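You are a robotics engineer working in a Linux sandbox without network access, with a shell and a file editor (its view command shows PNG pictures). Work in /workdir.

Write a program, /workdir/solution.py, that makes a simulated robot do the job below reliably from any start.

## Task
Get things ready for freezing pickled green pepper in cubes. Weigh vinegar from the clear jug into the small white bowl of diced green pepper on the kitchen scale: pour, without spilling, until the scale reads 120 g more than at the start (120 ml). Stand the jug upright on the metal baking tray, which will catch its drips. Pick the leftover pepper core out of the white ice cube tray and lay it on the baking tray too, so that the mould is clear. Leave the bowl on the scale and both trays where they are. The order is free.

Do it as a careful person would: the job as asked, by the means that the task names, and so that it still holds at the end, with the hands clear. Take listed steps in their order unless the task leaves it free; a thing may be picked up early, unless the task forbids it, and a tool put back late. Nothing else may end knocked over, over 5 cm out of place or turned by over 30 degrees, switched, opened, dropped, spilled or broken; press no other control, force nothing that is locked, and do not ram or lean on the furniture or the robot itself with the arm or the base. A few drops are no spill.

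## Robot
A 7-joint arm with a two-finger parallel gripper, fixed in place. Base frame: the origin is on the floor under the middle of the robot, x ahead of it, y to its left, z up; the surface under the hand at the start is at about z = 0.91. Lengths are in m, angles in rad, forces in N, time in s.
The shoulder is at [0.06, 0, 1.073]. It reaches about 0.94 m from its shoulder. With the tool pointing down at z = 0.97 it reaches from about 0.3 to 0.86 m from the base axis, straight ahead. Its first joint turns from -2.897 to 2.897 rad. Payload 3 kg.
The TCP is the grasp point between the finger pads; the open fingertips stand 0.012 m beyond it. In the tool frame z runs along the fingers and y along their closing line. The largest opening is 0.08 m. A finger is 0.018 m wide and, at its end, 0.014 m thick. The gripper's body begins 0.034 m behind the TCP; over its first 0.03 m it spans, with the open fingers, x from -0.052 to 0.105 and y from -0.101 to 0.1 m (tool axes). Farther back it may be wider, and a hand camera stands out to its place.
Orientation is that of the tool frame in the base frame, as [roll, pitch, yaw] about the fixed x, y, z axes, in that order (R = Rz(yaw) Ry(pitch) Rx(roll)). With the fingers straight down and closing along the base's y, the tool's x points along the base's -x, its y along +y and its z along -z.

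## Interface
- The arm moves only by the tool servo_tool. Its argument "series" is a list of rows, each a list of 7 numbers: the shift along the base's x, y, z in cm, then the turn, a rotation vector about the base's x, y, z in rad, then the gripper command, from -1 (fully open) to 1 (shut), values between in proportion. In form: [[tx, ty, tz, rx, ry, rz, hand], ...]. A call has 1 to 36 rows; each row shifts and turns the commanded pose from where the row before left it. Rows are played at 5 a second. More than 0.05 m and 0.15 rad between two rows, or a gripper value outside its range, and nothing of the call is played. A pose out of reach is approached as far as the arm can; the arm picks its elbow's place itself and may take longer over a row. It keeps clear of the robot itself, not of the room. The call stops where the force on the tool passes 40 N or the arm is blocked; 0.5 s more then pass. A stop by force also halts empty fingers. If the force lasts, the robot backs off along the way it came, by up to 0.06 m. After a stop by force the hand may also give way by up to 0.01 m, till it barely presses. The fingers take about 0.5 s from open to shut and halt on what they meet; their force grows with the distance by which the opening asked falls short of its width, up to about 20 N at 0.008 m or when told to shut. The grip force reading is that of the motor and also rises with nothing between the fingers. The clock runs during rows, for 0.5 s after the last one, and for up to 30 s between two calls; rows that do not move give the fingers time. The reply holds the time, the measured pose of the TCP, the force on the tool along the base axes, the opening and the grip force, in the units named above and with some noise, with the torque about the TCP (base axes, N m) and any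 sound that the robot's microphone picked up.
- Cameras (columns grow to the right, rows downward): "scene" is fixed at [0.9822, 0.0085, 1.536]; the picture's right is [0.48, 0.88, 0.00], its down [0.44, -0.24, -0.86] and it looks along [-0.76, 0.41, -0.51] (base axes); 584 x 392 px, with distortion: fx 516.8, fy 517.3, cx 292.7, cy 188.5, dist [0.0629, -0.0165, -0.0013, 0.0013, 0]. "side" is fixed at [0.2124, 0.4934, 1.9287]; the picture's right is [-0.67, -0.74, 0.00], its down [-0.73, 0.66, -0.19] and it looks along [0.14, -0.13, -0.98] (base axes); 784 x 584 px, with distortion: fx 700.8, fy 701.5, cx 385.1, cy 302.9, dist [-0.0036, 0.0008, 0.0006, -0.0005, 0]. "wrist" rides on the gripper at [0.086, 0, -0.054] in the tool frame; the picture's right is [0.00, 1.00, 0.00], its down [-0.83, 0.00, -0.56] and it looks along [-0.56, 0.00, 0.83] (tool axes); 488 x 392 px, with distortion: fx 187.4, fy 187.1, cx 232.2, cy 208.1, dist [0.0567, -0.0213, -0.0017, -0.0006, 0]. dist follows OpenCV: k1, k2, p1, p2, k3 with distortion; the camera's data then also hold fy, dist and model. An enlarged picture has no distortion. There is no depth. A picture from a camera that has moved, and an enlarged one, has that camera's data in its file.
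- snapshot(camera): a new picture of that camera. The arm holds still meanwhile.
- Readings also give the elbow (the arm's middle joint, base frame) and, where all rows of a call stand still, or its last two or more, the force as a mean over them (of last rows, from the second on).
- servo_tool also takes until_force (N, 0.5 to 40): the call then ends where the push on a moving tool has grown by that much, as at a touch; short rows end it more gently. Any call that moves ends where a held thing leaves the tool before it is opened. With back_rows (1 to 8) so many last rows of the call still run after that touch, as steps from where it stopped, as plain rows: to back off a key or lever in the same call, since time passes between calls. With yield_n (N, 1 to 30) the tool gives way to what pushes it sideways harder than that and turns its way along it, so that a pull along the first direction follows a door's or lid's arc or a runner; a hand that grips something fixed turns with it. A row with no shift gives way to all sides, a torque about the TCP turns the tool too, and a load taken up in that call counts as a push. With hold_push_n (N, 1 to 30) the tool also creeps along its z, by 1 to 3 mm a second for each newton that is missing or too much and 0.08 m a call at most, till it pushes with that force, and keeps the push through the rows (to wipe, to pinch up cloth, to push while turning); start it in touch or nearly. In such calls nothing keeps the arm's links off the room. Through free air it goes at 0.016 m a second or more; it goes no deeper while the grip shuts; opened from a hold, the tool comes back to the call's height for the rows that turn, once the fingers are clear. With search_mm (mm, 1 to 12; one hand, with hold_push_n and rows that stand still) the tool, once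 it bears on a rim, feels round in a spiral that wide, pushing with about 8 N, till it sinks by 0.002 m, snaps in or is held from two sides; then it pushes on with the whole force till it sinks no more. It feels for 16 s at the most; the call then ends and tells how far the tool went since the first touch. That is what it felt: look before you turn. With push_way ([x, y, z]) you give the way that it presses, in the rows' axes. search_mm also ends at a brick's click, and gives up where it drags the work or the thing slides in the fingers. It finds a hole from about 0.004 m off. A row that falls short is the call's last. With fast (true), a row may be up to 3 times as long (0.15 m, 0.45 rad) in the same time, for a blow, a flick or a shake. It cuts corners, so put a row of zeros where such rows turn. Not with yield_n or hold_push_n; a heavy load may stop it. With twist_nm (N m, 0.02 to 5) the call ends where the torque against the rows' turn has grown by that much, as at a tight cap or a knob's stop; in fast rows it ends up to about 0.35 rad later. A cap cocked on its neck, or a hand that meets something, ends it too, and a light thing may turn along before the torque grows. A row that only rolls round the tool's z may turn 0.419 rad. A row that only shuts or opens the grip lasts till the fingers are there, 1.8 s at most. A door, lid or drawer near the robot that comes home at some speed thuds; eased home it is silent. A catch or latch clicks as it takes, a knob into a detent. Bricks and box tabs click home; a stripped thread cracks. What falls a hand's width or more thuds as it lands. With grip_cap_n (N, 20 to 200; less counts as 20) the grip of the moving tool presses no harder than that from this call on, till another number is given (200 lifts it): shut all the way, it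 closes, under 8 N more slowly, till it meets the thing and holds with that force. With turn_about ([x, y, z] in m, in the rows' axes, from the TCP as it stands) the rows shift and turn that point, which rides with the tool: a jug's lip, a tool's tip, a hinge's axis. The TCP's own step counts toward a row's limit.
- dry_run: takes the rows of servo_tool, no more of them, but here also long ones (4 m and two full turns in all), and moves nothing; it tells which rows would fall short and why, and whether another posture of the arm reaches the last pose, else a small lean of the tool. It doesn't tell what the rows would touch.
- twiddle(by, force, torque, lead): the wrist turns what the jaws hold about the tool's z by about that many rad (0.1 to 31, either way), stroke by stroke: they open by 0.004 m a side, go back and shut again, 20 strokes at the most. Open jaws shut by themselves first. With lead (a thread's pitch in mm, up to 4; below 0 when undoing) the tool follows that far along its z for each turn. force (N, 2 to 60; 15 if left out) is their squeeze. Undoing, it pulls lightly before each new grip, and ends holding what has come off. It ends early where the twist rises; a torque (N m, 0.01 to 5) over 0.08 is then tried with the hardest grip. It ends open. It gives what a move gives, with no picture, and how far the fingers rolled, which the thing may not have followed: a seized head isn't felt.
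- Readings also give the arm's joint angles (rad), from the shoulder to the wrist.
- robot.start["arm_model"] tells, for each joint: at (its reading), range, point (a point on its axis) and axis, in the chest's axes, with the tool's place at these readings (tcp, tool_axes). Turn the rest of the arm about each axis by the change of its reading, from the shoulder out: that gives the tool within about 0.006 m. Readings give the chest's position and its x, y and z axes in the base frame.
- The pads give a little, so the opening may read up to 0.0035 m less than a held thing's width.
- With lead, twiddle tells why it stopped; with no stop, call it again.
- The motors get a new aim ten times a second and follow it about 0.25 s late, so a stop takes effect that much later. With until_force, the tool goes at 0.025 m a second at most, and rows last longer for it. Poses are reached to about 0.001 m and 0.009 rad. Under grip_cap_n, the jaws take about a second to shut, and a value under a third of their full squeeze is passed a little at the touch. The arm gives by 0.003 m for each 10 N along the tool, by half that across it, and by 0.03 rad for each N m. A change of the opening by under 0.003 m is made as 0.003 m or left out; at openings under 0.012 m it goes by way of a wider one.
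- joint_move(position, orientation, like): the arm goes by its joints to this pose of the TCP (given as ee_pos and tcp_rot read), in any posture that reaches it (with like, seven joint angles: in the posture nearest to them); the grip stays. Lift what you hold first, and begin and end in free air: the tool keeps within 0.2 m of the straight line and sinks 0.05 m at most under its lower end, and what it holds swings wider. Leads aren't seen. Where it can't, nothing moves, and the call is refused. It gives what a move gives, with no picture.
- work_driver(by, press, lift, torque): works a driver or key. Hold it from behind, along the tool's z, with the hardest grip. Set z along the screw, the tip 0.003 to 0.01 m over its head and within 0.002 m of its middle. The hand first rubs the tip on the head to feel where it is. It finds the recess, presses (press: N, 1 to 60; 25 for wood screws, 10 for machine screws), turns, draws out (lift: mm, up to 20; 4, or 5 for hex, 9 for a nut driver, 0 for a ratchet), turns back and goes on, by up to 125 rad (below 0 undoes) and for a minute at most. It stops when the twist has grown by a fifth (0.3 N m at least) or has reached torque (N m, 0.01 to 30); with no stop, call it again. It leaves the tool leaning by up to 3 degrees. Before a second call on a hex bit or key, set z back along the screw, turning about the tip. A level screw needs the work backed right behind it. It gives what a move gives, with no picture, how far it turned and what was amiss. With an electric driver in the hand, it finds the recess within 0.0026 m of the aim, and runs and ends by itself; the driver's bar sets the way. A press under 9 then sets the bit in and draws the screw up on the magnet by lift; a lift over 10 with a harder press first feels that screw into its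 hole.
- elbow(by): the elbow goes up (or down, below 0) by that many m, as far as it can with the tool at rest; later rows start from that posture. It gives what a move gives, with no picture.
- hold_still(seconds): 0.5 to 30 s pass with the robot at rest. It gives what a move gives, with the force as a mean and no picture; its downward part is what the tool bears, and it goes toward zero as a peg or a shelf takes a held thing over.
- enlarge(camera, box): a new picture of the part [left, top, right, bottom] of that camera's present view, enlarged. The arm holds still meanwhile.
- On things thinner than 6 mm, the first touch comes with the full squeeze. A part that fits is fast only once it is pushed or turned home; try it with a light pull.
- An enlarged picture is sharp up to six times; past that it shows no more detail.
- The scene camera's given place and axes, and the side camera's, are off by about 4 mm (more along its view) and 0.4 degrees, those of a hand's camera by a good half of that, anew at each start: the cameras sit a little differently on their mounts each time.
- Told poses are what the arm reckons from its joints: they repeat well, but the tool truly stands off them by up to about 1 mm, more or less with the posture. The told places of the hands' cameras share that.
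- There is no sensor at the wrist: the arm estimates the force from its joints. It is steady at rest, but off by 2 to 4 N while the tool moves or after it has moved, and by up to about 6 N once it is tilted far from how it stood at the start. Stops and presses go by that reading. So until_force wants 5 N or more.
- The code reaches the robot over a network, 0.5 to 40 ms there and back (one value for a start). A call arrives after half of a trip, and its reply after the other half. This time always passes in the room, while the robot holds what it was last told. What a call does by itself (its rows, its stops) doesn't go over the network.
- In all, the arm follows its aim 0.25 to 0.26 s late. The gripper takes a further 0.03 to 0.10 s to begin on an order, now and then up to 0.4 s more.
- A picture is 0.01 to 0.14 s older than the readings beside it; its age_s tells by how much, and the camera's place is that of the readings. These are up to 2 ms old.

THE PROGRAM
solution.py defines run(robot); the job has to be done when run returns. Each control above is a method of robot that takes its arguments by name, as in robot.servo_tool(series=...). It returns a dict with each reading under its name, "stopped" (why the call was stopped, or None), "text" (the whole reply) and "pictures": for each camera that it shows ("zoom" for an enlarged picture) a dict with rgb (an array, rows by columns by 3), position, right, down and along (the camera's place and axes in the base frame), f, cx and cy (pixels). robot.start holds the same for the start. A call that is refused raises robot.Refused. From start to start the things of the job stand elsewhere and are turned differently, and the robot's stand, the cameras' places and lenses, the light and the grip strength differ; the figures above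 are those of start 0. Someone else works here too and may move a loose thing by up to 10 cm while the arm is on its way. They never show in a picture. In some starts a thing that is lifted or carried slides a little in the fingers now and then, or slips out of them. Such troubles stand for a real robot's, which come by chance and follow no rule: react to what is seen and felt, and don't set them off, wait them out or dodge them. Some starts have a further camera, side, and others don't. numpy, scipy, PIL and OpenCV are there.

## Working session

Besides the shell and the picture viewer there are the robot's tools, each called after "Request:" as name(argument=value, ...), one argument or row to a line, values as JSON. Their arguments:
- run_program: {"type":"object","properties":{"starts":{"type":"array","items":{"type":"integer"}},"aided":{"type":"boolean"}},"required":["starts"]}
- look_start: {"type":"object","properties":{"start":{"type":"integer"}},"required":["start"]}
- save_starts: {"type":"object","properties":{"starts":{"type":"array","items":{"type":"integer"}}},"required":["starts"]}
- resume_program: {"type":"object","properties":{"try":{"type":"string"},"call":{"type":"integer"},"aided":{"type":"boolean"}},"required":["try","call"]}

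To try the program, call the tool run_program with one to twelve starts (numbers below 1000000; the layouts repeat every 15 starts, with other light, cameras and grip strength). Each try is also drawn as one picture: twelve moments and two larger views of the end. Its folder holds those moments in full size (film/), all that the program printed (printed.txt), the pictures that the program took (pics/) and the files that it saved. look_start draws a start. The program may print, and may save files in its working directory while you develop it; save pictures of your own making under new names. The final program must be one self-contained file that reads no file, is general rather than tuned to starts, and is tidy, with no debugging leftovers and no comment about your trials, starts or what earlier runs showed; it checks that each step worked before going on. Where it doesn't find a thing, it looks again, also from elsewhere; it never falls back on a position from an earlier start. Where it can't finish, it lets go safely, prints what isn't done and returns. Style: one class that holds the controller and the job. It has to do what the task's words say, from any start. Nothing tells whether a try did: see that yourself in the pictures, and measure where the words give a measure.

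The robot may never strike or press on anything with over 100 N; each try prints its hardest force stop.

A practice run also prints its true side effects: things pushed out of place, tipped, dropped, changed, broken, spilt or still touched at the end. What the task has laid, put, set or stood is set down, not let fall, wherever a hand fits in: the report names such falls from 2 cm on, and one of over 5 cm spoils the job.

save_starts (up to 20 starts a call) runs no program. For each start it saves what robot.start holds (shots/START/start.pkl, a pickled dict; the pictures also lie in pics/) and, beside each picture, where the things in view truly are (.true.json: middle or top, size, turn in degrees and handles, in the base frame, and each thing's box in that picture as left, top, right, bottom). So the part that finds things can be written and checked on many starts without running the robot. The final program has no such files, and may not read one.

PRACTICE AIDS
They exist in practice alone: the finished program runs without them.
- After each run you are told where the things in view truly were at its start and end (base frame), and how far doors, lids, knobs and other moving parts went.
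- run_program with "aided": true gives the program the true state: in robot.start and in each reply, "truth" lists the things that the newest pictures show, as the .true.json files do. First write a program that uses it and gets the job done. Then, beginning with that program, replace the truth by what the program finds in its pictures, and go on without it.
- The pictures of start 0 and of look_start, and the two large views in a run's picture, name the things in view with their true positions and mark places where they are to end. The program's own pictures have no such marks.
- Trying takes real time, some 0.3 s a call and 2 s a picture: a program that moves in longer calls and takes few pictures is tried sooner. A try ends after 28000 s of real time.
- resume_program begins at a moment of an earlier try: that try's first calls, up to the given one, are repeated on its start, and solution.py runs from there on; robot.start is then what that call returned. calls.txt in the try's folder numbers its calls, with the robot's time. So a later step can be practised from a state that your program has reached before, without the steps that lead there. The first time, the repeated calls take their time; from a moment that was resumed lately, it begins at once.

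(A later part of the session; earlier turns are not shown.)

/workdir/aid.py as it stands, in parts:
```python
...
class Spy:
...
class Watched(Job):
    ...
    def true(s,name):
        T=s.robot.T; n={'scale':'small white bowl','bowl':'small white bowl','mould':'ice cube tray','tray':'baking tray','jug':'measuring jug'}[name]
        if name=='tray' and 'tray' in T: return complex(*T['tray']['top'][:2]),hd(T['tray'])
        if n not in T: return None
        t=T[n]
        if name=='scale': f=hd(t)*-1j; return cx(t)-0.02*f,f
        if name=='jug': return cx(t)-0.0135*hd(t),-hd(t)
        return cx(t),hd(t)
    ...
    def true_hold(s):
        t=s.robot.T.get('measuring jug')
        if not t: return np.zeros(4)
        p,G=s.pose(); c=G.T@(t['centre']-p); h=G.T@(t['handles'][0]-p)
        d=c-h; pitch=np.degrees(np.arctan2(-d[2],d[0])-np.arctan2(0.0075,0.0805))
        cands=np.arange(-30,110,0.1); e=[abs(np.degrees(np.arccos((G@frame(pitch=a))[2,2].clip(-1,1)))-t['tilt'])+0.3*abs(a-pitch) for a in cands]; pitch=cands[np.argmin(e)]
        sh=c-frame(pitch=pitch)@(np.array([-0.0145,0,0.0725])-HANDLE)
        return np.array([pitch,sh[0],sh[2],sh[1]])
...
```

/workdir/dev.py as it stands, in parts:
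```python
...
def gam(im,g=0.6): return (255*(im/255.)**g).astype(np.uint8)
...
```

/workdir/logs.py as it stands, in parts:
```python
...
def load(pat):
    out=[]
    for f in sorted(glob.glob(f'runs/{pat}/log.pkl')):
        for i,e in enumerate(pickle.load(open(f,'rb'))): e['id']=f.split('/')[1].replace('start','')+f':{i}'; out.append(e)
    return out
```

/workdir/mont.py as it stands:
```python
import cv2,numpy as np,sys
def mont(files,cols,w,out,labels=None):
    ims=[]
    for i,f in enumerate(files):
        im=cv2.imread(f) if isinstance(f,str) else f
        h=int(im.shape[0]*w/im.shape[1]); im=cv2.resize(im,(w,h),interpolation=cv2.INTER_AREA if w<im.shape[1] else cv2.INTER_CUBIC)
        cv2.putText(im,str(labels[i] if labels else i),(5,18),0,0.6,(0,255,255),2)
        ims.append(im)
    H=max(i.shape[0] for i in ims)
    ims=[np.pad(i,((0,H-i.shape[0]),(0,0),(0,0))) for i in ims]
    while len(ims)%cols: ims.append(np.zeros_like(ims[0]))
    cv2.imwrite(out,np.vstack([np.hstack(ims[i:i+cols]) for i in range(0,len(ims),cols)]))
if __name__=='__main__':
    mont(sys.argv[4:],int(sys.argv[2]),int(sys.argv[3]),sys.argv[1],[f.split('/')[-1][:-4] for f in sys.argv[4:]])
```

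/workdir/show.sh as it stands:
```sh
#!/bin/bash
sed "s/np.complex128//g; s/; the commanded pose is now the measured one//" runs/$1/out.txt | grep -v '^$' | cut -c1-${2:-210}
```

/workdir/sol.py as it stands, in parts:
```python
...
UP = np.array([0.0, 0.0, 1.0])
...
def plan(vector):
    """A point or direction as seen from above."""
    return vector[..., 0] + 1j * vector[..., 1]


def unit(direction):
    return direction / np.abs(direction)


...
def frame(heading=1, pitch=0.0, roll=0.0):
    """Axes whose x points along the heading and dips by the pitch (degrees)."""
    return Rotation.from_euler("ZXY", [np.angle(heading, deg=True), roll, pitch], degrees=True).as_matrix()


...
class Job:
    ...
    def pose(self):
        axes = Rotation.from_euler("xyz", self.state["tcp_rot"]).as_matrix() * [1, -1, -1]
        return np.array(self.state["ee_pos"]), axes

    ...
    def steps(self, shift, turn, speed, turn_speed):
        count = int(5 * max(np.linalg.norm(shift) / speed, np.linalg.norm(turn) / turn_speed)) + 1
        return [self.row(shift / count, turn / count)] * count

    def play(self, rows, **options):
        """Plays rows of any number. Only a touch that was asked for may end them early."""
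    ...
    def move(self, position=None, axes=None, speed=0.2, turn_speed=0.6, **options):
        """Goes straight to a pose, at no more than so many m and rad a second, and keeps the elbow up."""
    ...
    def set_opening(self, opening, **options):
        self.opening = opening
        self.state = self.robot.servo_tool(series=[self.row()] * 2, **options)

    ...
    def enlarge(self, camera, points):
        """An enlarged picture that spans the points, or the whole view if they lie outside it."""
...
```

```bash
cd /workdir && python3 - <<'E'
import json
t=json.load(open('shots/0/pics/000_side.true.json')) if False else None
import glob
f=glob.glob('shots/0/**/*side*.true.json',recursive=True)[0]
for x in json.load(open(f)):
    if isinstance(x,dict) and ('core' in x.get('name','') or 'tray' in x.get('name','')): print(x)
E
cat t_view.py; python3 - <<'E'
import sys; sys.path.insert(0,'/workdir')
import logs
for r in ('041_start29','041_start31','041_start33','041_start34'):
    L=logs.load(r); print(r,[(e['n']) for e in (L if isinstance(L,list) else list(L)) if isinstance(e,dict) and e['kind']=='core'][:30])
E
cat logs.py
```

```text
from logs import *
from sol import *
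import sys
def draw(e,k=0):
    p=e['pics'][k]; im=gam(p['rgb'],0.8)[...,::-1].copy()
    if e['kind']=='find' and e['true'] and e['name']=='jug':
        c,d=e['true']; o=np.hstack(SHAPES['jug'][0])[0]; z=e['T']['measuring jug']['centre'][2]-0.982
        for q in project(p,point(c+plan(o)*d,o[:,2]+z))[::3]: cv2.circle(im,tuple(int(x) for x in q),1,(0,255,0),-1)
    f=f"v/{e['id'].split(':')[0]}_{e['n']}.png"; cv2.imwrite(f,im); return f
if __name__=='__main__':
    ns=[int(x) for x in sys.argv[2].split(',')]
    fs=[draw(e,-1) for e in load(sys.argv[1]) if e['n'] in ns]
    os.system(f'python3 mont.py v/m.png {sys.argv[3] if len(sys.argv)>3 else 4} 480 '+' '.join(fs))
041_start29 [10, 13, 22, 25, 29, 43, 46, 59, 63, 81, 83, 86, 96, 100, 278]
041_start31 [11, 22, 24, 28, 47, 49, 52, 60, 63, 71, 74, 82, 85, 211]
041_start33 [14, 18, 30, 32, 36, 55, 57, 60, 68, 71, 79, 82, 92, 95, 165, 299]
041_start34 [11, 14, 25, 27, 31, 51, 53, 57, 66, 70, 79, 83, 92, 96, 283]
from dev import *
def load(pat):
    out=[]
    for f in sorted(glob.glob(f'runs/{pat}/log.pkl')):
        for i,e in enumerate(pickle.load(open(f,'rb'))): e['id']=f.split('/')[1].replace('start','')+f':{i}'; out.append(e)
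    return out
```

```bash
cd /workdir && ./show.sh 041_start30 230 | grep -n -A14 -B12 'does not hang' | cut -c1-260; echo ------; ./show.sh 041_start33 260 | grep -A40 'scale2' | cut -c1-300
```

```text
72-[109 109s] settle p [0.3374, 0.5683, 1.1903] w 0.0801 g 0.0 F [-0.3, -1.1, -1.1]
73-0.0:69 0.0:69 
74-[113 112s] grip_jug p [0.3377, 0.5682, 1.1901] w 0.0801 g 0.1 F [0.0, -1.2, -1.1]
75-[116 114s]  match jug 0.12 [(0.62, 0, 0), (0.62, 2, 0), (0.2, 142, -49)]
76-[119 114s]  bottle (0.111-0.282j)
77-[124 124s]  match jug 0.012 [(0.62, 4, 0)]
78-[127 125s]  share 1.0 true local (-72.8+0.3j)
79-[129 130s] lift_jug p [0.5307, 0.3619, 1.0362] w 0.0221 g 20.1 F [0.0, -1.2, -0.6]
80-[136 150s]  hold False exp 67.0 got [67.0, -5.0, -4.0, 0.0] true [48.6, -5.1, 4.3, 0.1] slide 6.2 -0.4 w 0.0221
81-[138 151s]  hold False exp 71.0 got [71.0, -5.0, -4.0, 0.0] true [49.3, -4.2, 4.1, -0.7] slide 6.2 -0.7 w 0.0221
82-[140 152s]  hold False exp 74.0 got [74.0, -5.0, -4.0, 0.0] true [48.9, -4.8, 3.7, -0.2] slide 6.2 -0.1 w 0.0221
83-[142 154s]  hold False exp 77.0 got [77.0, -5.0, -4.0, 0.0] true [49.1, -4.6, 3.4, -0.6] slide 6.2 0.1 w 0.0221
84:[142 154s] TROUBLE RuntimeError('the jug does not hang as it should') lift_jug ['weigh_vinegar', 'weigh_vinegar', 'lift_jug', 'f', 'lift_jug']
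85-[142 154s] let_go p [0.5119, 0.3217, 1.1426] w 0.0221 g 20.1 F [-1.0, -2.3, -4.5]
86-[142 154s] INJECT ALARM tray2
87-[142 154s] stand_jug p [0.5119, 0.3217, 1.1426] w 0.0221 g 20.1 F [-1.0, -2.3, -4.5]
88-[144 155s]  match tray 0.12 [(0.64, 2, 0), (0.64, 2, 0), (0.33, 28, 0)]
89-[145 155s]  core None ([0.209, 0.408, 0.927], -149.0, 1) False
90-[148 161s]  hold False exp 80.0 got [80.0, -5.0, -4.0, 0.0] true [50.2, -2.9, 3.9, -0.2] slide 6.2 -1.4 w 0.0221
91-  ELBOW servo_tool 149 [0.066, -0.845, 0.435, 2.709, 0.976, 1.567, 1.061] [0.2401, 0.2733, 1.1044]
92-  ELBOW elbow 150 [0.351, -0.78, 0.22, 2.731, 0.86, 1.405, 1.164] [0.2406, 0.2731, 1.1038]
93-[155 174s] straighten_jug p [0.3452, 0.1378, 1.1902] w 0.0601 g 0.0 F [-0.1, -0.8, -1.0]
94-[159 179s]  match jug 0.12 [(0.41, 1, 1), (0.41, 1, 1), (0.24, 28, -132)]
95-[162 183s]  match scale 0.12 [(0.58, 0, 1), (0.58, 0, 1), (0.31, 40, 178)]
96-[162 183s] settle p [0.3373, 0.5673, 1.19] w 0.0801 g 0.0 F [-1.0, -0.8, -0.9]
97-80.0:69 80.0:69 
98-[166 185s] grip_jug p [0.3373, 0.5673, 1.1902] w 0.0801 g 0.1 F [-0.9, -0.6, -1.1]
------
[146 156s] INJECT ALARM scale2
[146 156s] lift_jug p [0.5267, 0.4843, 1.0365] w 0.022 g 19.1 F [-0.2, -0.2, 3.2]
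[153 173s]  hold True exp 67.0 got [63.0, -5.8, -10.0, 2.9] true [62.9, -3.2, -5.8, 0.2] slide 11.5 6.6 w 0.022
[155 175s]  hold True exp 71.0 got [68.3, -6.9, -10.4, 2.9] true [70.2, -4.4, -5.9, -0.7] slide 12.4 7.4 w 0.022
[156 176s] come_to_bowl p [0.5478, 0.3988, 1.1421] w 0.022 g 39.5 F [-0.5, 0.3, -4.1]
[157 176s]  match bowl 0.12 [(0.36, 5, 0), (0.23, 24, 0), (0.17, 44, 0)]
[158 176s]  match bowl 0.12 [(0.65, 8, 0), (0.17, 20, 0), (0.15, 124, 0)]
[161 182s]  hold True exp 68.3 got [80.3, -11.0, -15.6, 3.4] true [80.8, -6.8, -4.8, 0.4] slide 19.1 7.9 w 0.022
[161 182s] TROUBLE RuntimeError('the jug is sliding out of the fingers') check_hold ['weigh_vinegar', 'weigh_vinegar', 'pour', 'f', 'come_to_bowl', 'check_hold']
[161 182s] let_go p [0.4934, 0.5546, 1.1648] w 0.022 g 38.7 F [-1.4, 0.1, -1.9]
[161 182s] stand_jug p [0.4934, 0.5546, 1.1648] w 0.022 g 38.7 F [-1.4, 0.1, -1.9]
[164 187s]  match tray 0.12 [(0.51, 6, 0), (0.33, 6, 0), (0.17, 72, 89)]
[165 187s]  core ((-11-7j), -35) ([0.218, 0.397, 0.943], -29.0, 96) True
[168 192s]  hold True exp 80.3 got [80.3, -11.4, -16.0, 3.0] true [81.3, -6.4, -5.4, -0.1] slide 19.6 8.2 w 0.022
[174 204s] straighten_jug p [0.441, 0.2815, 1.1904] w 0.06 g 0.1 F [-0.5, -0.4, 1.0]
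[176 207s]  match jug 0.12 [(0.47, 2, 2), (0.46, 1, 2), (0.23, 113, -46)]
[178 209s]  match scale 0.12 [(0.35, 0, 0), (0.35, 0, 0), (0.26, 35, 177)]
[179 209s]  match scale 0.12 [(0.57, 7, -1), (0.57, 7, -1), (0.3, 43, 178)]
[179 209s] settle p [0.3868, 0.5763, 1.1903] w 0.08 g 0.1 F [-1.5, -0.5, 0.7]
57.0:74 57.0:74 
[183 212s] grip_jug p [0.3867, 0.5759, 1.1899] w 0.08 g 0.1 F [-0.3, 0.0, 1.5]
[185 214s]  match jug 0.12 [(0.47, 1, 2), (0.47, 1, 2), (0.22, 114, -49)]
[188 214s]  bottle (0.077-0.365j)
[192 219s]  match jug 0.012 [(0.39, 2, 0)]
[195 221s]  share 1.0 true local (-78.5+1.7j)
[197 226s] lift_jug p [0.417, 0.3033, 1.0403] w 0.022 g 18.4 F [-1.9, -0.3, 2.4]
[204 241s]  hold True exp 67.0 got [66.9, -7.6, -10.0, 2.8] true [66.7, -5.5, -5.0, -0.4] slide 12.6 7.3 w 0.022
[205 242s] come_to_bowl p [0.5093, 0.404, 1.142] w 0.022 g 39.3 F [-0.2, 0.4, -2.8]
[206 242s]  match bowl 0.12 [(0.3, 11, 0), (0.14, 51, 0), (0.12, 61, 0)]
[207 242s]  match bowl 0.12 [(0.18, 100, 0), (0.17, 123, 0), (0.13, 8, 0)]
[208 242s]  match bowl 0.12 [(0.83, 0, 0), (0.18, 42, 0), (0.16, 156, 0)]
[211 248s]  hold True exp 66.9 got [69.3, -3.1, -8.5, 2.8] true [66.9, -5.0, -4.8, -0.5] slide 8.7 6.8 w 0.022
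[212 248s]  match bowl 0.12 [(0.26, 6, 0), (0.17, 133, 0), (0.13, 68, 0)]
[213 249s] pour_portion p [0.4883, 0.5578, 1.1642] w 0.022 g 39.2 F [2.2, -0.9, -2.0]
52.0:73 54.0:73 56.0:73 58.0:73 60.0:73 62.0:73 64.0:79 64.8:91 [230 255s]  hold True exp 69.3 got [67.4, -6.1, -9.3, 2.8] true [67.2, -4.5, -4.6, -0.4] slide 11.1 6.4 w 0.022
63.2:103 63.4:110 63.6:114 64.0:121 64.3:126 64.7:132 65.1:137 65.5:142 [247 262s]  hold True exp 67.4 got [67.6, -5.4, -9.3, 2.8] true [67.6, -3.3, -5.6, 0.1] slide 10.6 6.5 w 0.022
66.2:147 66.7:153 67.1:163 
[254 265s] settle p [0.4651, 0.5762, 1.172] w 0.022 g 38.8 F [-1.3, -0.3, -0.9]
62.1:173 62.1:174 62.1:174 [261 268s]  hold True exp 67.6 got [67.3, -6.1, -9.3, 2.4] true [66.9, -4.9, -4.8, -0.3] slide 11.1 6.8 w 0.022
[262 270s] pour_portion p [0.4586, 0.5826, 1.1718] w 0.022 g 38.6 F [-2.0, -0.7, -1.1]
66.1:180 65.9:182 65.8:183 65.7:184 65.7:184 65.8:184 65.9:184 66.0:185 66.1:185 66.2:185 66.4:186 66.5:187 66.6:188 
```

```bash
cd /workdir && ls runs/041_start33 runs/041_start33/film; sed -n 150,166p runs/041_start33/calls.txt | cut -c1-260; python3 t_view.py 041_start33 155,157,158,161,164,168 3; grep -h "true local" runs/0{31,34,41,25,26,27}*/out.txt | sed 's/.*true local//' | tr '\n' ' '
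```

```text
runs/041_start33:
calls.txt
film
film.png
log.pkl
out.txt
pics
printed.txt
solution.py

runs/041_start33/film:
00_0s.png
01_20s.png
02_37s.png
03_59s.png
04_76s.png
05_100s.png
06_120s.png
07_144s.png
08_173s.png
09_214s.png
10_254s.png
11_309s.png
150 163.3 s servo_tool
151 168.8 s servo_tool
152 173.3 s servo_tool
153 173.4 s enlarge
154 174.9 s servo_tool
155 174.9 s enlarge
156 176.2 s servo_tool
157 176.2 s enlarge
158 176.4 s enlarge
159 179.8 s servo_tool
160 182.5 s servo_tool
161 182.5 s enlarge
162 185.2 s servo_tool
163 187.2 s servo_tool
164 187.2 s enlarge
165 187.7 s enlarge
166 190.6 s servo_tool
 (38.7+45.2j)  (-76.6+1.6j)  (-77.6+1.4j)  (-16.5-55.8j)  (-80.4-0.2j)  (-79.7-0.3j)  (-69.9+12.8j)  (-72.5+12.4j)  (-73.2+11.9j)  (-71.9+13j)  (-74.8-2.2j)  (-81.1+1j)  (-73.3-1.4j)  (-76.3-2j)  (-76.5+4.2j)  (39.3+41.9j)  (-75.3+1j)  (-77.1+3.8j)  (-79.9+1.1j)  (-79.4+0.6j)  (-74.8+1.6j)  (81.4+70.6j)  (31.8+43.4j)  (-78.1-0.5j)  (-72.8+0.3j)  (-74.5-1j)  (-83.5+1.6j)  (-76.2-0.6j)  (2-12j)  (-79.8-0.1j)  (-78.5+1.7j)  (4.3+7.6j)  (-33.5+40.6j)  (-75.6+2.4j)  (-73.3+0.4j)  (-73.8-3.2j)  (-74.2-0.7j)  (38.2+44.9j)  (-76.4+1.4j)  (-77.7+1.3j)  (38.3+41.8j)  (-81.9+0.9j)  (-20.7-52.1j)  (-80.1-0.4j)  (-34.7+42.2j)  (-74.5+3j)  (-71.5+1.1j)  (-75.4+1.6j)  (36.9+42.9j)  (-75.1-0.5j) grep: runs/027*/out.txt: No such file or directory
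```

View /workdir/v/m.png

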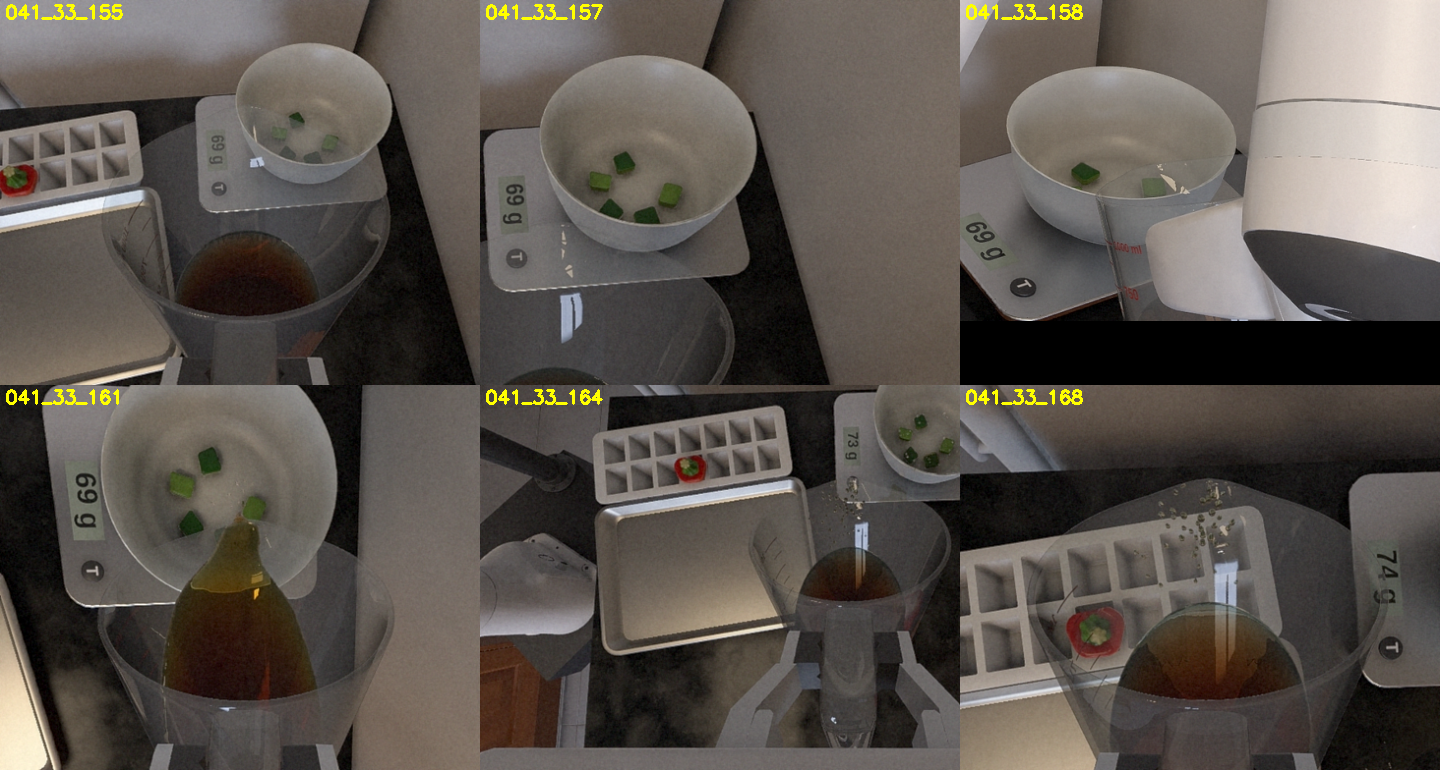

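```bash
cd /workdir && cat > exp_peek.py <<'E'

def run(robot):
    j=Watched(Spy(robot)); j.opening=0
    j.robot.enlarge(camera='wrist',box=[100,50,400,350])
    T=j.robot.T
    print(j.true_hold()*[1,1e3,1e3,1e3], j.state['ee_pos'], T['measuring jug'], T.get('small white bowl'))
E
cat sol.py aid.py exp_peek.py > solution.py
```

```text
(no output)
```

Request:
resume_program(
  try="041_start33",
  call=159,
  aided=true,
)

```text
start 33: the program ran to its end; ended at 180 s after 4 calls; force stops 0; side effects: jug tipped; ice tray was pushed out of place; jug is still touched; picture: runs/042_start33/film.png
truly, at the start (base frame, m): measuring jug middle [0.575, 0.439, 0.982], turned 137.0 degrees; small white bowl middle [0.421, 0.654, 0.961], turned 135.0 degrees; tray top [0.315, 0.318, 0.914], turned 53.0 degrees; red pepper core middle [0.147, 0.491, 0.958], turned -140.0 degrees; baking tray middle [0.315, 0.318, 0.919], turned 53.0 degrees; dish soap flip lid middle [0.732, 0.456, 1.129], turned to -0.0 degrees (shut 0.0, open 150.0)
truly, at the end (base frame, m): measuring jug middle [0.57, 0.397, 1.076], turned -62.0 degrees; small white bowl middle [0.421, 0.654, 0.961], turned 135.0 degrees; tray top [0.316, 0.318, 0.914], turned 53.0 degrees; red pepper core middle [0.218, 0.397, 0.943], turned -29.0 degrees; dish soap flip lid middle [0.732, 0.456, 1.129], turned to -0.0 degrees (shut 0.0, open 150.0); dish soap middle [0.732, 0.456, 1.016], turned -45.0 degrees; kitchen scale tare button middle [0.385, 0.54, 0.929], slid to -0.0 (shut 0.0, open 0.002); green pepper chunk middle [0.419, 0.623, 0.935], turned -94.0 degrees; green pepper chunk middle [0.446, 0.637, 0.935], turned -37.0 degrees; baking tray middle [0.316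, 0.318, 0.919], turned 53.0 degrees; green pepper chunk middle [0.448, 0.669, 0.935], turned 23.0 degrees; green pepper chunk middle [0.392, 0.641, 0.935], turned -149.0 degrees; kitchen scale middle [0.407, 0.64, 0.919], turned -45.0 degrees; green pepper chunk middle [0.395, 0.67, 0.935], turned 152.0 degrees; plug middle [0.857, 0.305, 0.926], turned -45.0 degrees; top sink unit drawer middle [0.351, 0.393, 0.788], slid to 0.0 (shut 0.0, open 0.475)
truly, parts that move: dish soap flip lid turns from 0 (shut) to 150 (open) degrees: -0 at the start, -0 to -0 on the way, -0 at the end; kitchen scale tare button slides from 0 (shut) to 2 (open) mm: -0 at the start, -0 to -0 on the way, -0 at the end; top sink unit drawer slides from 0 (shut) to 475 (open) mm: 0 at the start, 0 to 0 on the way, 0 at the end; freezer door turns from 0 (shut) to 112 (open) degrees: 0 at the start, 0 to 0 on the way, 0 at the end; second sink unit drawer slides from 0 (shut) to 475 (open) mm: 0 at the start, 0 to 0 on the way, 0 at the end
[81.3        -6.01167289 -5.4365643   0.10430244] [0.5482, 0.3979, 1.1641] {'name': 'measuring jug', 'centre': [0.57, 0.397, 1.076], 'size': [0.173, 0.12, 0.145], 'yaw': -62.0, 'tilt': 58, 'foot_top_z': [0.955, 1.197], 'handles': [[0.587, 0.362, 1.147]]} {'name': 'small white bowl', 'centre': [0.421, 0.654, 0.961], 'size': [0.16, 0.16, 0.066], 'yaw': 135.0, 'tilt': 0, 'foot_top_z': [0.928, 0.994]}
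```

Request:
resume_program(
  try="041_start33",
  call=160,
  aided=true,
)

```text
start 33: the program ran to its end; ended at 183 s after 4 calls; force stops 0; side effects: jug tipped; ice tray was pushed out of place; jug is still touched; something was spilt; picture: runs/043_start33/film.png
truly, at the start (base frame, m): measuring jug middle [0.575, 0.439, 0.982], turned 137.0 degrees; small white bowl middle [0.421, 0.654, 0.961], turned 135.0 degrees; tray top [0.315, 0.318, 0.914], turned 53.0 degrees; red pepper core middle [0.147, 0.491, 0.958], turned -140.0 degrees; baking tray middle [0.315, 0.318, 0.919], turned 53.0 degrees; dish soap flip lid middle [0.732, 0.456, 1.129], turned to -0.0 degrees (shut 0.0, open 150.0)
truly, at the end (base frame, m): measuring jug middle [0.516, 0.553, 1.077], turned -62.0 degrees; small white bowl middle [0.421, 0.654, 0.961], turned 135.0 degrees; tray top [0.316, 0.318, 0.914], turned 53.0 degrees; red pepper core middle [0.218, 0.397, 0.943], turned -29.0 degrees; green pepper chunk middle [0.446, 0.637, 0.935], turned -37.0 degrees; green pepper chunk middle [0.419, 0.623, 0.935], turned -94.0 degrees; kitchen scale tare button middle [0.385, 0.54, 0.929], slid to -0.0 (shut 0.0, open 0.002); green pepper chunk middle [0.448, 0.669, 0.935], turned 23.0 degrees; dish soap flip lid middle [0.732, 0.456, 1.129], turned to -0.0 degrees (shut 0.0, open 150.0); green pepper chunk middle [0.392, 0.641, 0.935], turned -149.0 degrees; kitchen scale middle [0.407, 0.64, 0.919], turned -45.0 degrees; green pepper chunk middle [0.395, 0.67, 0.935], turned 152.0 degrees; dish soap middle [0.732, 0.456, 1.016], turned -45.0 degrees; baking tray middle [0.316, 0.318, 0.919], turned 53.0 degrees; ice cube tray middle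 [0.197, 0.413, 0.926], turned -127.0 degrees; top sink unit drawer middle [0.351, 0.393, 0.788], slid to 0.0 (shut 0.0, open 0.475)
truly, parts that move: dish soap flip lid turns from 0 (shut) to 150 (open) degrees: -0 at the start, -0 to -0 on the way, -0 at the end; kitchen scale tare button slides from 0 (shut) to 2 (open) mm: -0 at the start, -0 to -0 on the way, -0 at the end; top sink unit drawer slides from 0 (shut) to 475 (open) mm: 0 at the start, 0 to 0 on the way, 0 at the end
[ 8.08000000e+01 -6.76018361e+00 -4.88396679e+00  5.56357869e-02] [0.4933, 0.5544, 1.1648] {'name': 'measuring jug', 'centre': [0.516, 0.553, 1.077], 'size': [0.173, 0.12, 0.145], 'yaw': -62.0, 'tilt': 58, 'foot_top_z': [0.956, 1.197], 'handles': [[0.532, 0.518, 1.147]]} {'name': 'small white bowl', 'centre': [0.421, 0.654, 0.961], 'size': [0.16, 0.16, 0.066], 'yaw': 135.0, 'tilt': 0, 'foot_top_z': [0.928, 0.994]}
```

```bash
cd /workdir && cat > exp_peek.py <<'E'

def run(robot):
    j=Watched(Spy(robot)); j.opening=0
    def show():
        j.robot.enlarge(camera='wrist',box=[100,50,400,350]); T=j.robot.T
        print((j.true_hold()*[1,1e3,1e3,1e3]).round(1), j.state['ee_pos'], T['measuring jug']['tilt'], T['measuring jug']['foot_top_z'], j.state['width'], j.state['gripper_force'], j.state['force'])
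    show()
    p,G=j.pose(); heading=unit(plan(G[:,1]))/1j
    end=frame(heading,45-68.3,-10); rv=Rotation.from_matrix(end@G.T).as_rotvec()
    for k in range(4):
        j.play(j.steps(UP*0.022/4,rv/4,0.08,0.2)); show()
E
cat sol.py aid.py exp_peek.py > solution.py
```

```text
(no output)
```

Request:
resume_program(
  try="041_start33",
  call=158,
  aided=true,
)

```text
start 33: the program ran to its end; ended at 182 s after 12 calls; force stops 0; side effects: jug tipped; ice tray was pushed out of place; jug is still touched; picture: runs/044_start33/film.png
truly, at the start (base frame, m): measuring jug middle [0.575, 0.439, 0.982], turned 137.0 degrees; small white bowl middle [0.421, 0.654, 0.961], turned 135.0 degrees; tray top [0.315, 0.318, 0.914], turned 53.0 degrees; red pepper core middle [0.147, 0.491, 0.958], turned -140.0 degrees; baking tray middle [0.315, 0.318, 0.919], turned 53.0 degrees; dish soap flip lid middle [0.732, 0.456, 1.129], turned to -0.0 degrees (shut 0.0, open 150.0)
truly, at the end (base frame, m): measuring jug middle [0.57, 0.396, 1.077], turned -65.0 degrees; small white bowl middle [0.421, 0.654, 0.961], turned 135.0 degrees; tray top [0.316, 0.318, 0.914], turned 53.0 degrees; red pepper core middle [0.218, 0.397, 0.943], turned -29.0 degrees; dish soap flip lid middle [0.732, 0.456, 1.129], turned to -0.0 degrees (shut 0.0, open 150.0); dish soap middle [0.732, 0.456, 1.016], turned -45.0 degrees; kitchen scale tare button middle [0.385, 0.54, 0.929], slid to -0.0 (shut 0.0, open 0.002); green pepper chunk middle [0.419, 0.623, 0.935], turned -94.0 degrees; green pepper chunk middle [0.446, 0.637, 0.935], turned -37.0 degrees; baking tray middle [0.316, 0.318, 0.919], turned 53.0 degrees; green pepper chunk middle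 [0.448, 0.669, 0.935], turned 23.0 degrees; green pepper chunk middle [0.392, 0.641, 0.935], turned -149.0 degrees; kitchen scale middle [0.407, 0.64, 0.919], turned -45.0 degrees; green pepper chunk middle [0.395, 0.67, 0.935], turned 152.0 degrees; plug middle [0.857, 0.305, 0.926], turned -45.0 degrees; top sink unit drawer middle [0.351, 0.393, 0.788], slid to 0.0 (shut 0.0, open 0.475)
truly, parts that move: dish soap flip lid turns from 0 (shut) to 150 (open) degrees: -0 at the start, -0 to -0 on the way, -0 at the end; kitchen scale tare button slides from 0 (shut) to 2 (open) mm: -0 at the start, -0 to -0 on the way, -0 at the end; top sink unit drawer slides from 0 (shut) to 475 (open) mm: 0 at the start, 0 to 0 on the way, 0 at the end; freezer door turns from 0 (shut) to 112 (open) degrees: 0 at the start, 0 to 0 on the way, 0 at the end; second sink unit drawer slides from 0 (shut) to 475 (open) mm: 0 at the start, 0 to 0 on the way, 0 at the end
[80.7 -6.6 -4.9  0. ] [0.548, 0.3986, 1.1422] 29 [0.95, 1.162] 0.022 38.8 [-0.5, 0.3, -4.0]
  MOVED measuring jug 2 [0.53, 0.42, 1.056] [0.54, 0.414, 1.059]
[80.9 -6.7 -4.1 -0.3] [0.5475, 0.3985, 1.1474] 36 [0.946, 1.171] 0.022 39.7 [-0.2, 1.0, -3.3]
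  MOVED measuring jug 4 [0.54, 0.414, 1.059] [0.549, 0.409, 1.063]
[80.9 -6.1 -5.  -0.1] [0.5476, 0.3985, 1.1528] 43 [0.946, 1.18] 0.022 38.6 [-2.0, 0.9, -4.4]
  MOVED measuring jug 6 [0.549, 0.409, 1.063] [0.56, 0.403, 1.069]
[81.5 -5.9 -6.3 -0.1] [0.5481, 0.3987, 1.1595] 51 [0.95, 1.189] 0.022 39.3 [0.1, -0.7, -3.7]
  MOVED measuring jug 8 [0.56, 0.403, 1.069] [0.57, 0.396, 1.077]
[81.2 -6.4 -4.8  0.2] [0.5481, 0.3988, 1.1647] 58 [0.956, 1.197] 0.022 38.5 [-0.9, -0.5, -4.3]
```

```bash
cd /workdir && python3 - <<'E'
import logs
L=logs.load('041_start29')
for e in L:
    if e['kind']=='core' and e['n'] in (10,81): print(e['T']['red pepper core'])
L=logs.load('041_start34')
for e in L:
    if e['kind']=='core' and e['n'] in (51,): print(e['T']['red pepper core'])
L=logs.load('041_start33')
for e in L:
    if e['kind']=='core' and e['n'] in (55,): print(e['T']['red pepper core'])
E
python3 - <<'E'
import os,sys
sys.path.insert(0,'/workdir'); os.chdir('/workdir')
from logs import *
fs=[]
for r,ns in (('041_start29',(13,29,83,86)),('041_start34',(14,53,57)),('041_start33',(57,60)),('041_start31',(71,74)),('041_start32',(52,))):
    for e in load(r):
        if e['kind']=='core' and e['n'] in ns:
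            f=f"v/{r[-2:]}_{e['n']}.png"; cv2.imwrite(f,gam(e['pics'][0]['rgb'],0.8)[...,::-1]); fs.append(f)
os.system('python3 mont.py v/m.png 4 400 '+' '.join(fs))
E
```

```text
{'name': 'red pepper core', 'centre': [0.012, 0.469, 0.958], 'size': [0.059, 0.042, 0.035], 'yaw': -95.0, 'tilt': 21, 'foot_top_z': [0.931, 0.985]}
{'name': 'red pepper core', 'centre': [0.128, 0.437, 0.927], 'size': [0.059, 0.042, 0.035], 'yaw': -104.0, 'tilt': 1, 'foot_top_z': [0.909, 0.945]}
{'name': 'red pepper core', 'centre': [0.236, 0.297, 0.927], 'size': [0.059, 0.042, 0.035], 'yaw': -107.0, 'tilt': 113, 'foot_top_z': [0.894, 0.96]}
{'name': 'red pepper core', 'centre': [0.217, 0.396, 0.943], 'size': [0.059, 0.042, 0.035], 'yaw': -28.0, 'tilt': 96, 'foot_top_z': [0.912, 0.974]}
```

View /workdir/v/m.png

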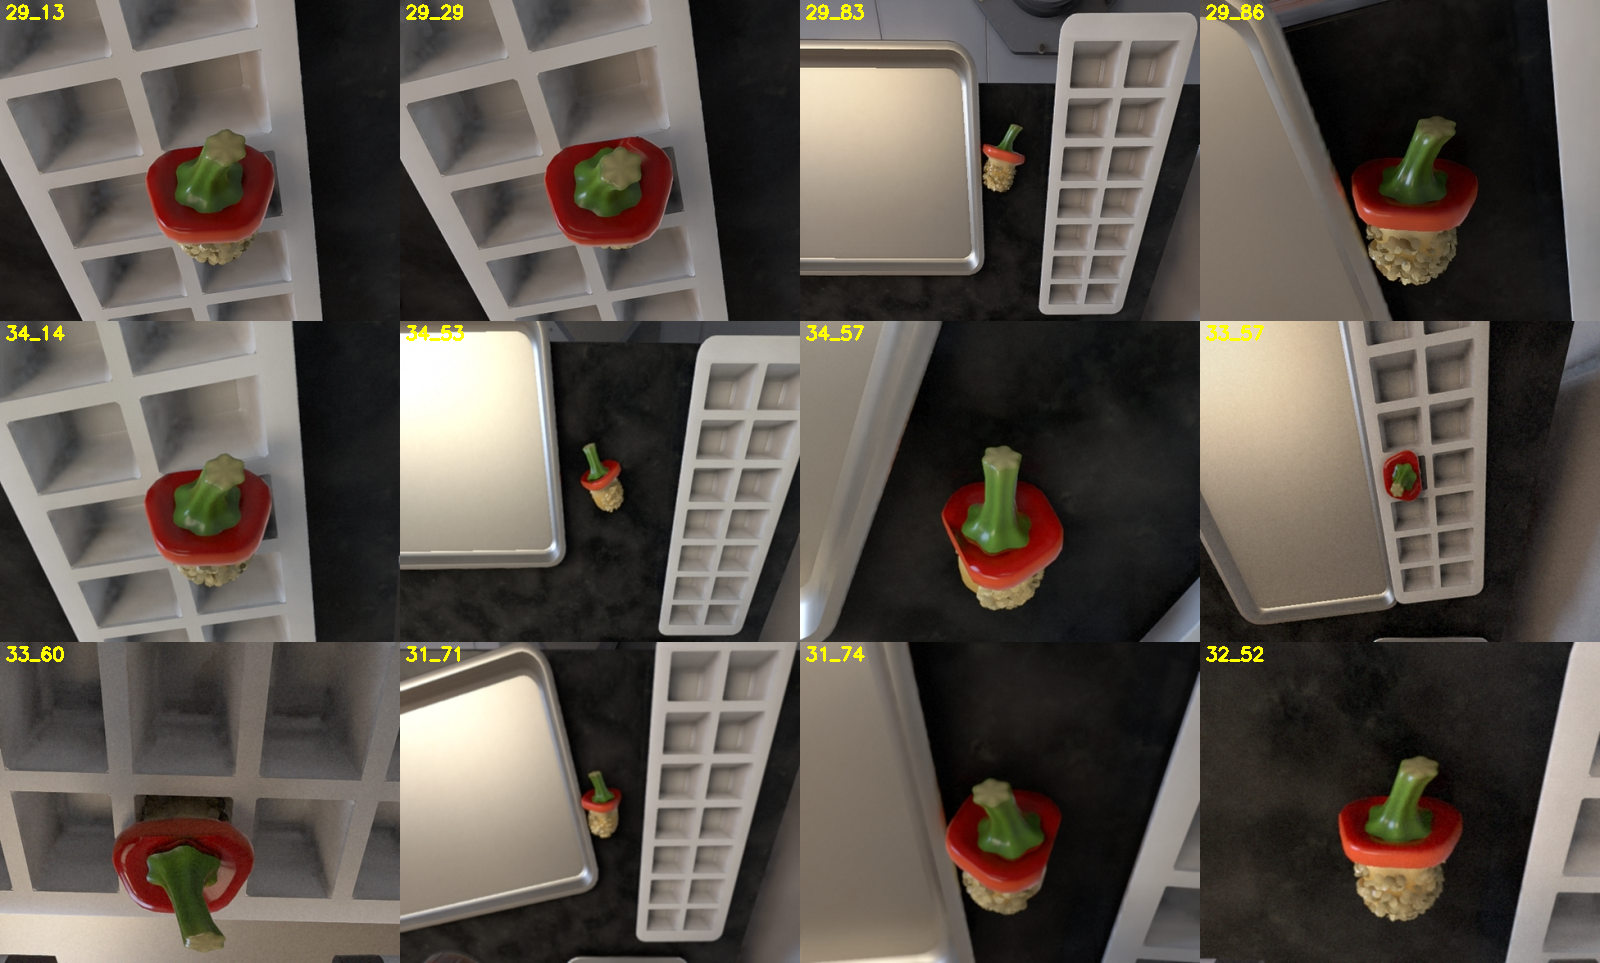

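```bash
cd /workdir && sed -n 28,40p runs/041_start29/calls.txt; cat > exp_peek.py <<'E'

def run(robot):
    j=Watched(Spy(robot)); 
    def show(tag):
        j.robot.enlarge(camera='wrist',box=[130,200,340,390]); T=j.robot.T; t=T['red pepper core']
        print(tag,j.opening,j.state['ee_pos'], j.state['width'], j.state['gripper_force'], j.state['force'],t['centre'],t['yaw'],t['tilt'],j.state['stopped'])
    j.opening=0.053; show('start')
    while j.state["gripper_force"] < 5 and j.opening > 0.015:
        j.set_opening(j.opening - 0.0032); show('close')
    p=j.pose()[0]
    for k in range(3):
        j.move(j.pose()[0]+UP*0.006,speed=0.05); show('up')
E
cat sol.py aid.py exp_peek.py > solution.py
```

```text
28 33.6 s servo_tool
29 33.6 s enlarge
30 34.4 s servo_tool
31 36.5 s servo_tool
32 37.6 s servo_tool
33 38.6 s servo_tool
34 39.5 s servo_tool
35 40.6 s servo_tool
36 41.5 s servo_tool
37 42.5 s servo_tool
38 43.8 s servo_tool
39 45.0 s servo_tool
40 45.0 s enlarge
```

Request:
resume_program(
  try="041_start29",
  call=31,
  aided=true,
)

```text
start 29: the program ran to its end; ended at 43 s after 18 calls; force stops 0; side effects: core is still touched; picture: runs/045_start29/film.png
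truly, at the start (base frame, m): measuring jug middle [0.277, 0.71, 0.982], turned 80.0 degrees; small white bowl middle [0.09, 0.778, 0.961], turned -180.0 degrees; tray top [0.3, 0.458, 0.914], turned -180.0 degrees; red pepper core middle [0.012, 0.469, 0.958], turned -95.0 degrees; baking tray middle [0.3, 0.458, 0.919], turned -180.0 degrees
truly, at the end (base frame, m): measuring jug middle [0.277, 0.71, 0.982], turned 80.0 degrees; small white bowl middle [0.09, 0.778, 0.961], turned -180.0 degrees; tray top [0.3, 0.458, 0.914], turned -180.0 degrees; red pepper core middle [0.015, 0.466, 0.975], turned -93.0 degrees; ice cube tray middle [0.032, 0.475, 0.926], turned -89.0 degrees; kitchen scale tare button middle [0.145, 0.672, 0.929], slid to -0.0 (shut 0.0, open 0.002); baking tray middle [0.3, 0.458, 0.919], turned -180.0 degrees; green pepper chunk middle [0.079, 0.749, 0.935], turned -104.0 degrees; kitchen scale middle [0.09, 0.758, 0.919], turned 0.0 degrees; green pepper chunk middle [0.111, 0.755, 0.935], turned -49.0 degrees; green pepper chunk middle [0.061, 0.772, 0.935], turned -163.0 degrees; green pepper chunk middle [0.12, 0.784, 0.935], turned 8.0 degrees; green pepper chunk middle [0.099, 0.808, 0.935], turned 68.0 degrees
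truly, parts that move: kitchen scale tare button slides from 0 (shut) to 2 (open) mm: -0 at the start, -0 to -0 on the way, -0 at the end; freezer door turns from 0 (shut) to 112 (open) degrees: 0 at the start, 0 to 0 on the way, 0 at the end
start 0.053 [0.0159, 0.4663, 0.9597] 0.0641 0.1 [0.2, -0.6, -1.0] [0.013, 0.467, 0.957] -93.0 35 None
close 0.0498 [0.0159, 0.4662, 0.9597] 0.05 0.2 [0.2, -0.6, -1.2] [0.013, 0.467, 0.957] -93.0 35 None
close 0.046599999999999996 [0.0159, 0.4662, 0.9597] 0.0472 0.0 [0.2, -0.5, -1.0] [0.013, 0.467, 0.957] -93.0 35 None
close 0.043399999999999994 [0.0159, 0.4662, 0.9597] 0.0428 0.0 [0.1, -0.7, -0.7] [0.014, 0.467, 0.957] -93.0 34 None
  !! 8 40.9 stopped in row 2: the held thing left the tool; the commanded pose is now the me [] [0.0159, 0.4662, 0.9597] [0.1, -0.5, -1.0] [1.203, -0.082, 0.463, 2.473, 0.061, 0.737, 0.276]
close 0.04019999999999999 [0.0159, 0.4662, 0.9597] 0.0382 22.1 [0.1, -0.5, -1.0] [0.015, 0.466, 0.957] -93.0 34 stopped in row 2: the held thing left the tool; the commanded pose is now the measured one
  MOVED red pepper core 10 [0.015, 0.466, 0.957] [0.015, 0.466, 0.963]
  MOVED ice cube tray 10 [0.033, 0.476, 0.926] [0.031, 0.475, 0.93]
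up 0.04019999999999999 [0.0156, 0.4661, 0.966] 0.0382 22.4 [0.8, -0.7, -1.8] [0.015, 0.466, 0.963] -93.0 34 None
  MOVED red pepper core 12 [0.015, 0.466, 0.963] [0.015, 0.466, 0.969]
  MOVED ice cube tray 12 [0.031, 0.475, 0.93] [0.032, 0.475, 0.926]
up 0.04019999999999999 [0.0156, 0.466, 0.972] 0.0382 22.5 [-0.1, -0.3, -0.6] [0.015, 0.466, 0.969] -93.0 34 None
  MOVED red pepper core 14 [0.015, 0.466, 0.969] [0.015, 0.466, 0.975]
up 0.04019999999999999 [0.0156, 0.466, 0.978] 0.0382 22.9 [1.6, -0.9, -2.4] [0.015, 0.466, 0.975] -93.0 34 None
```

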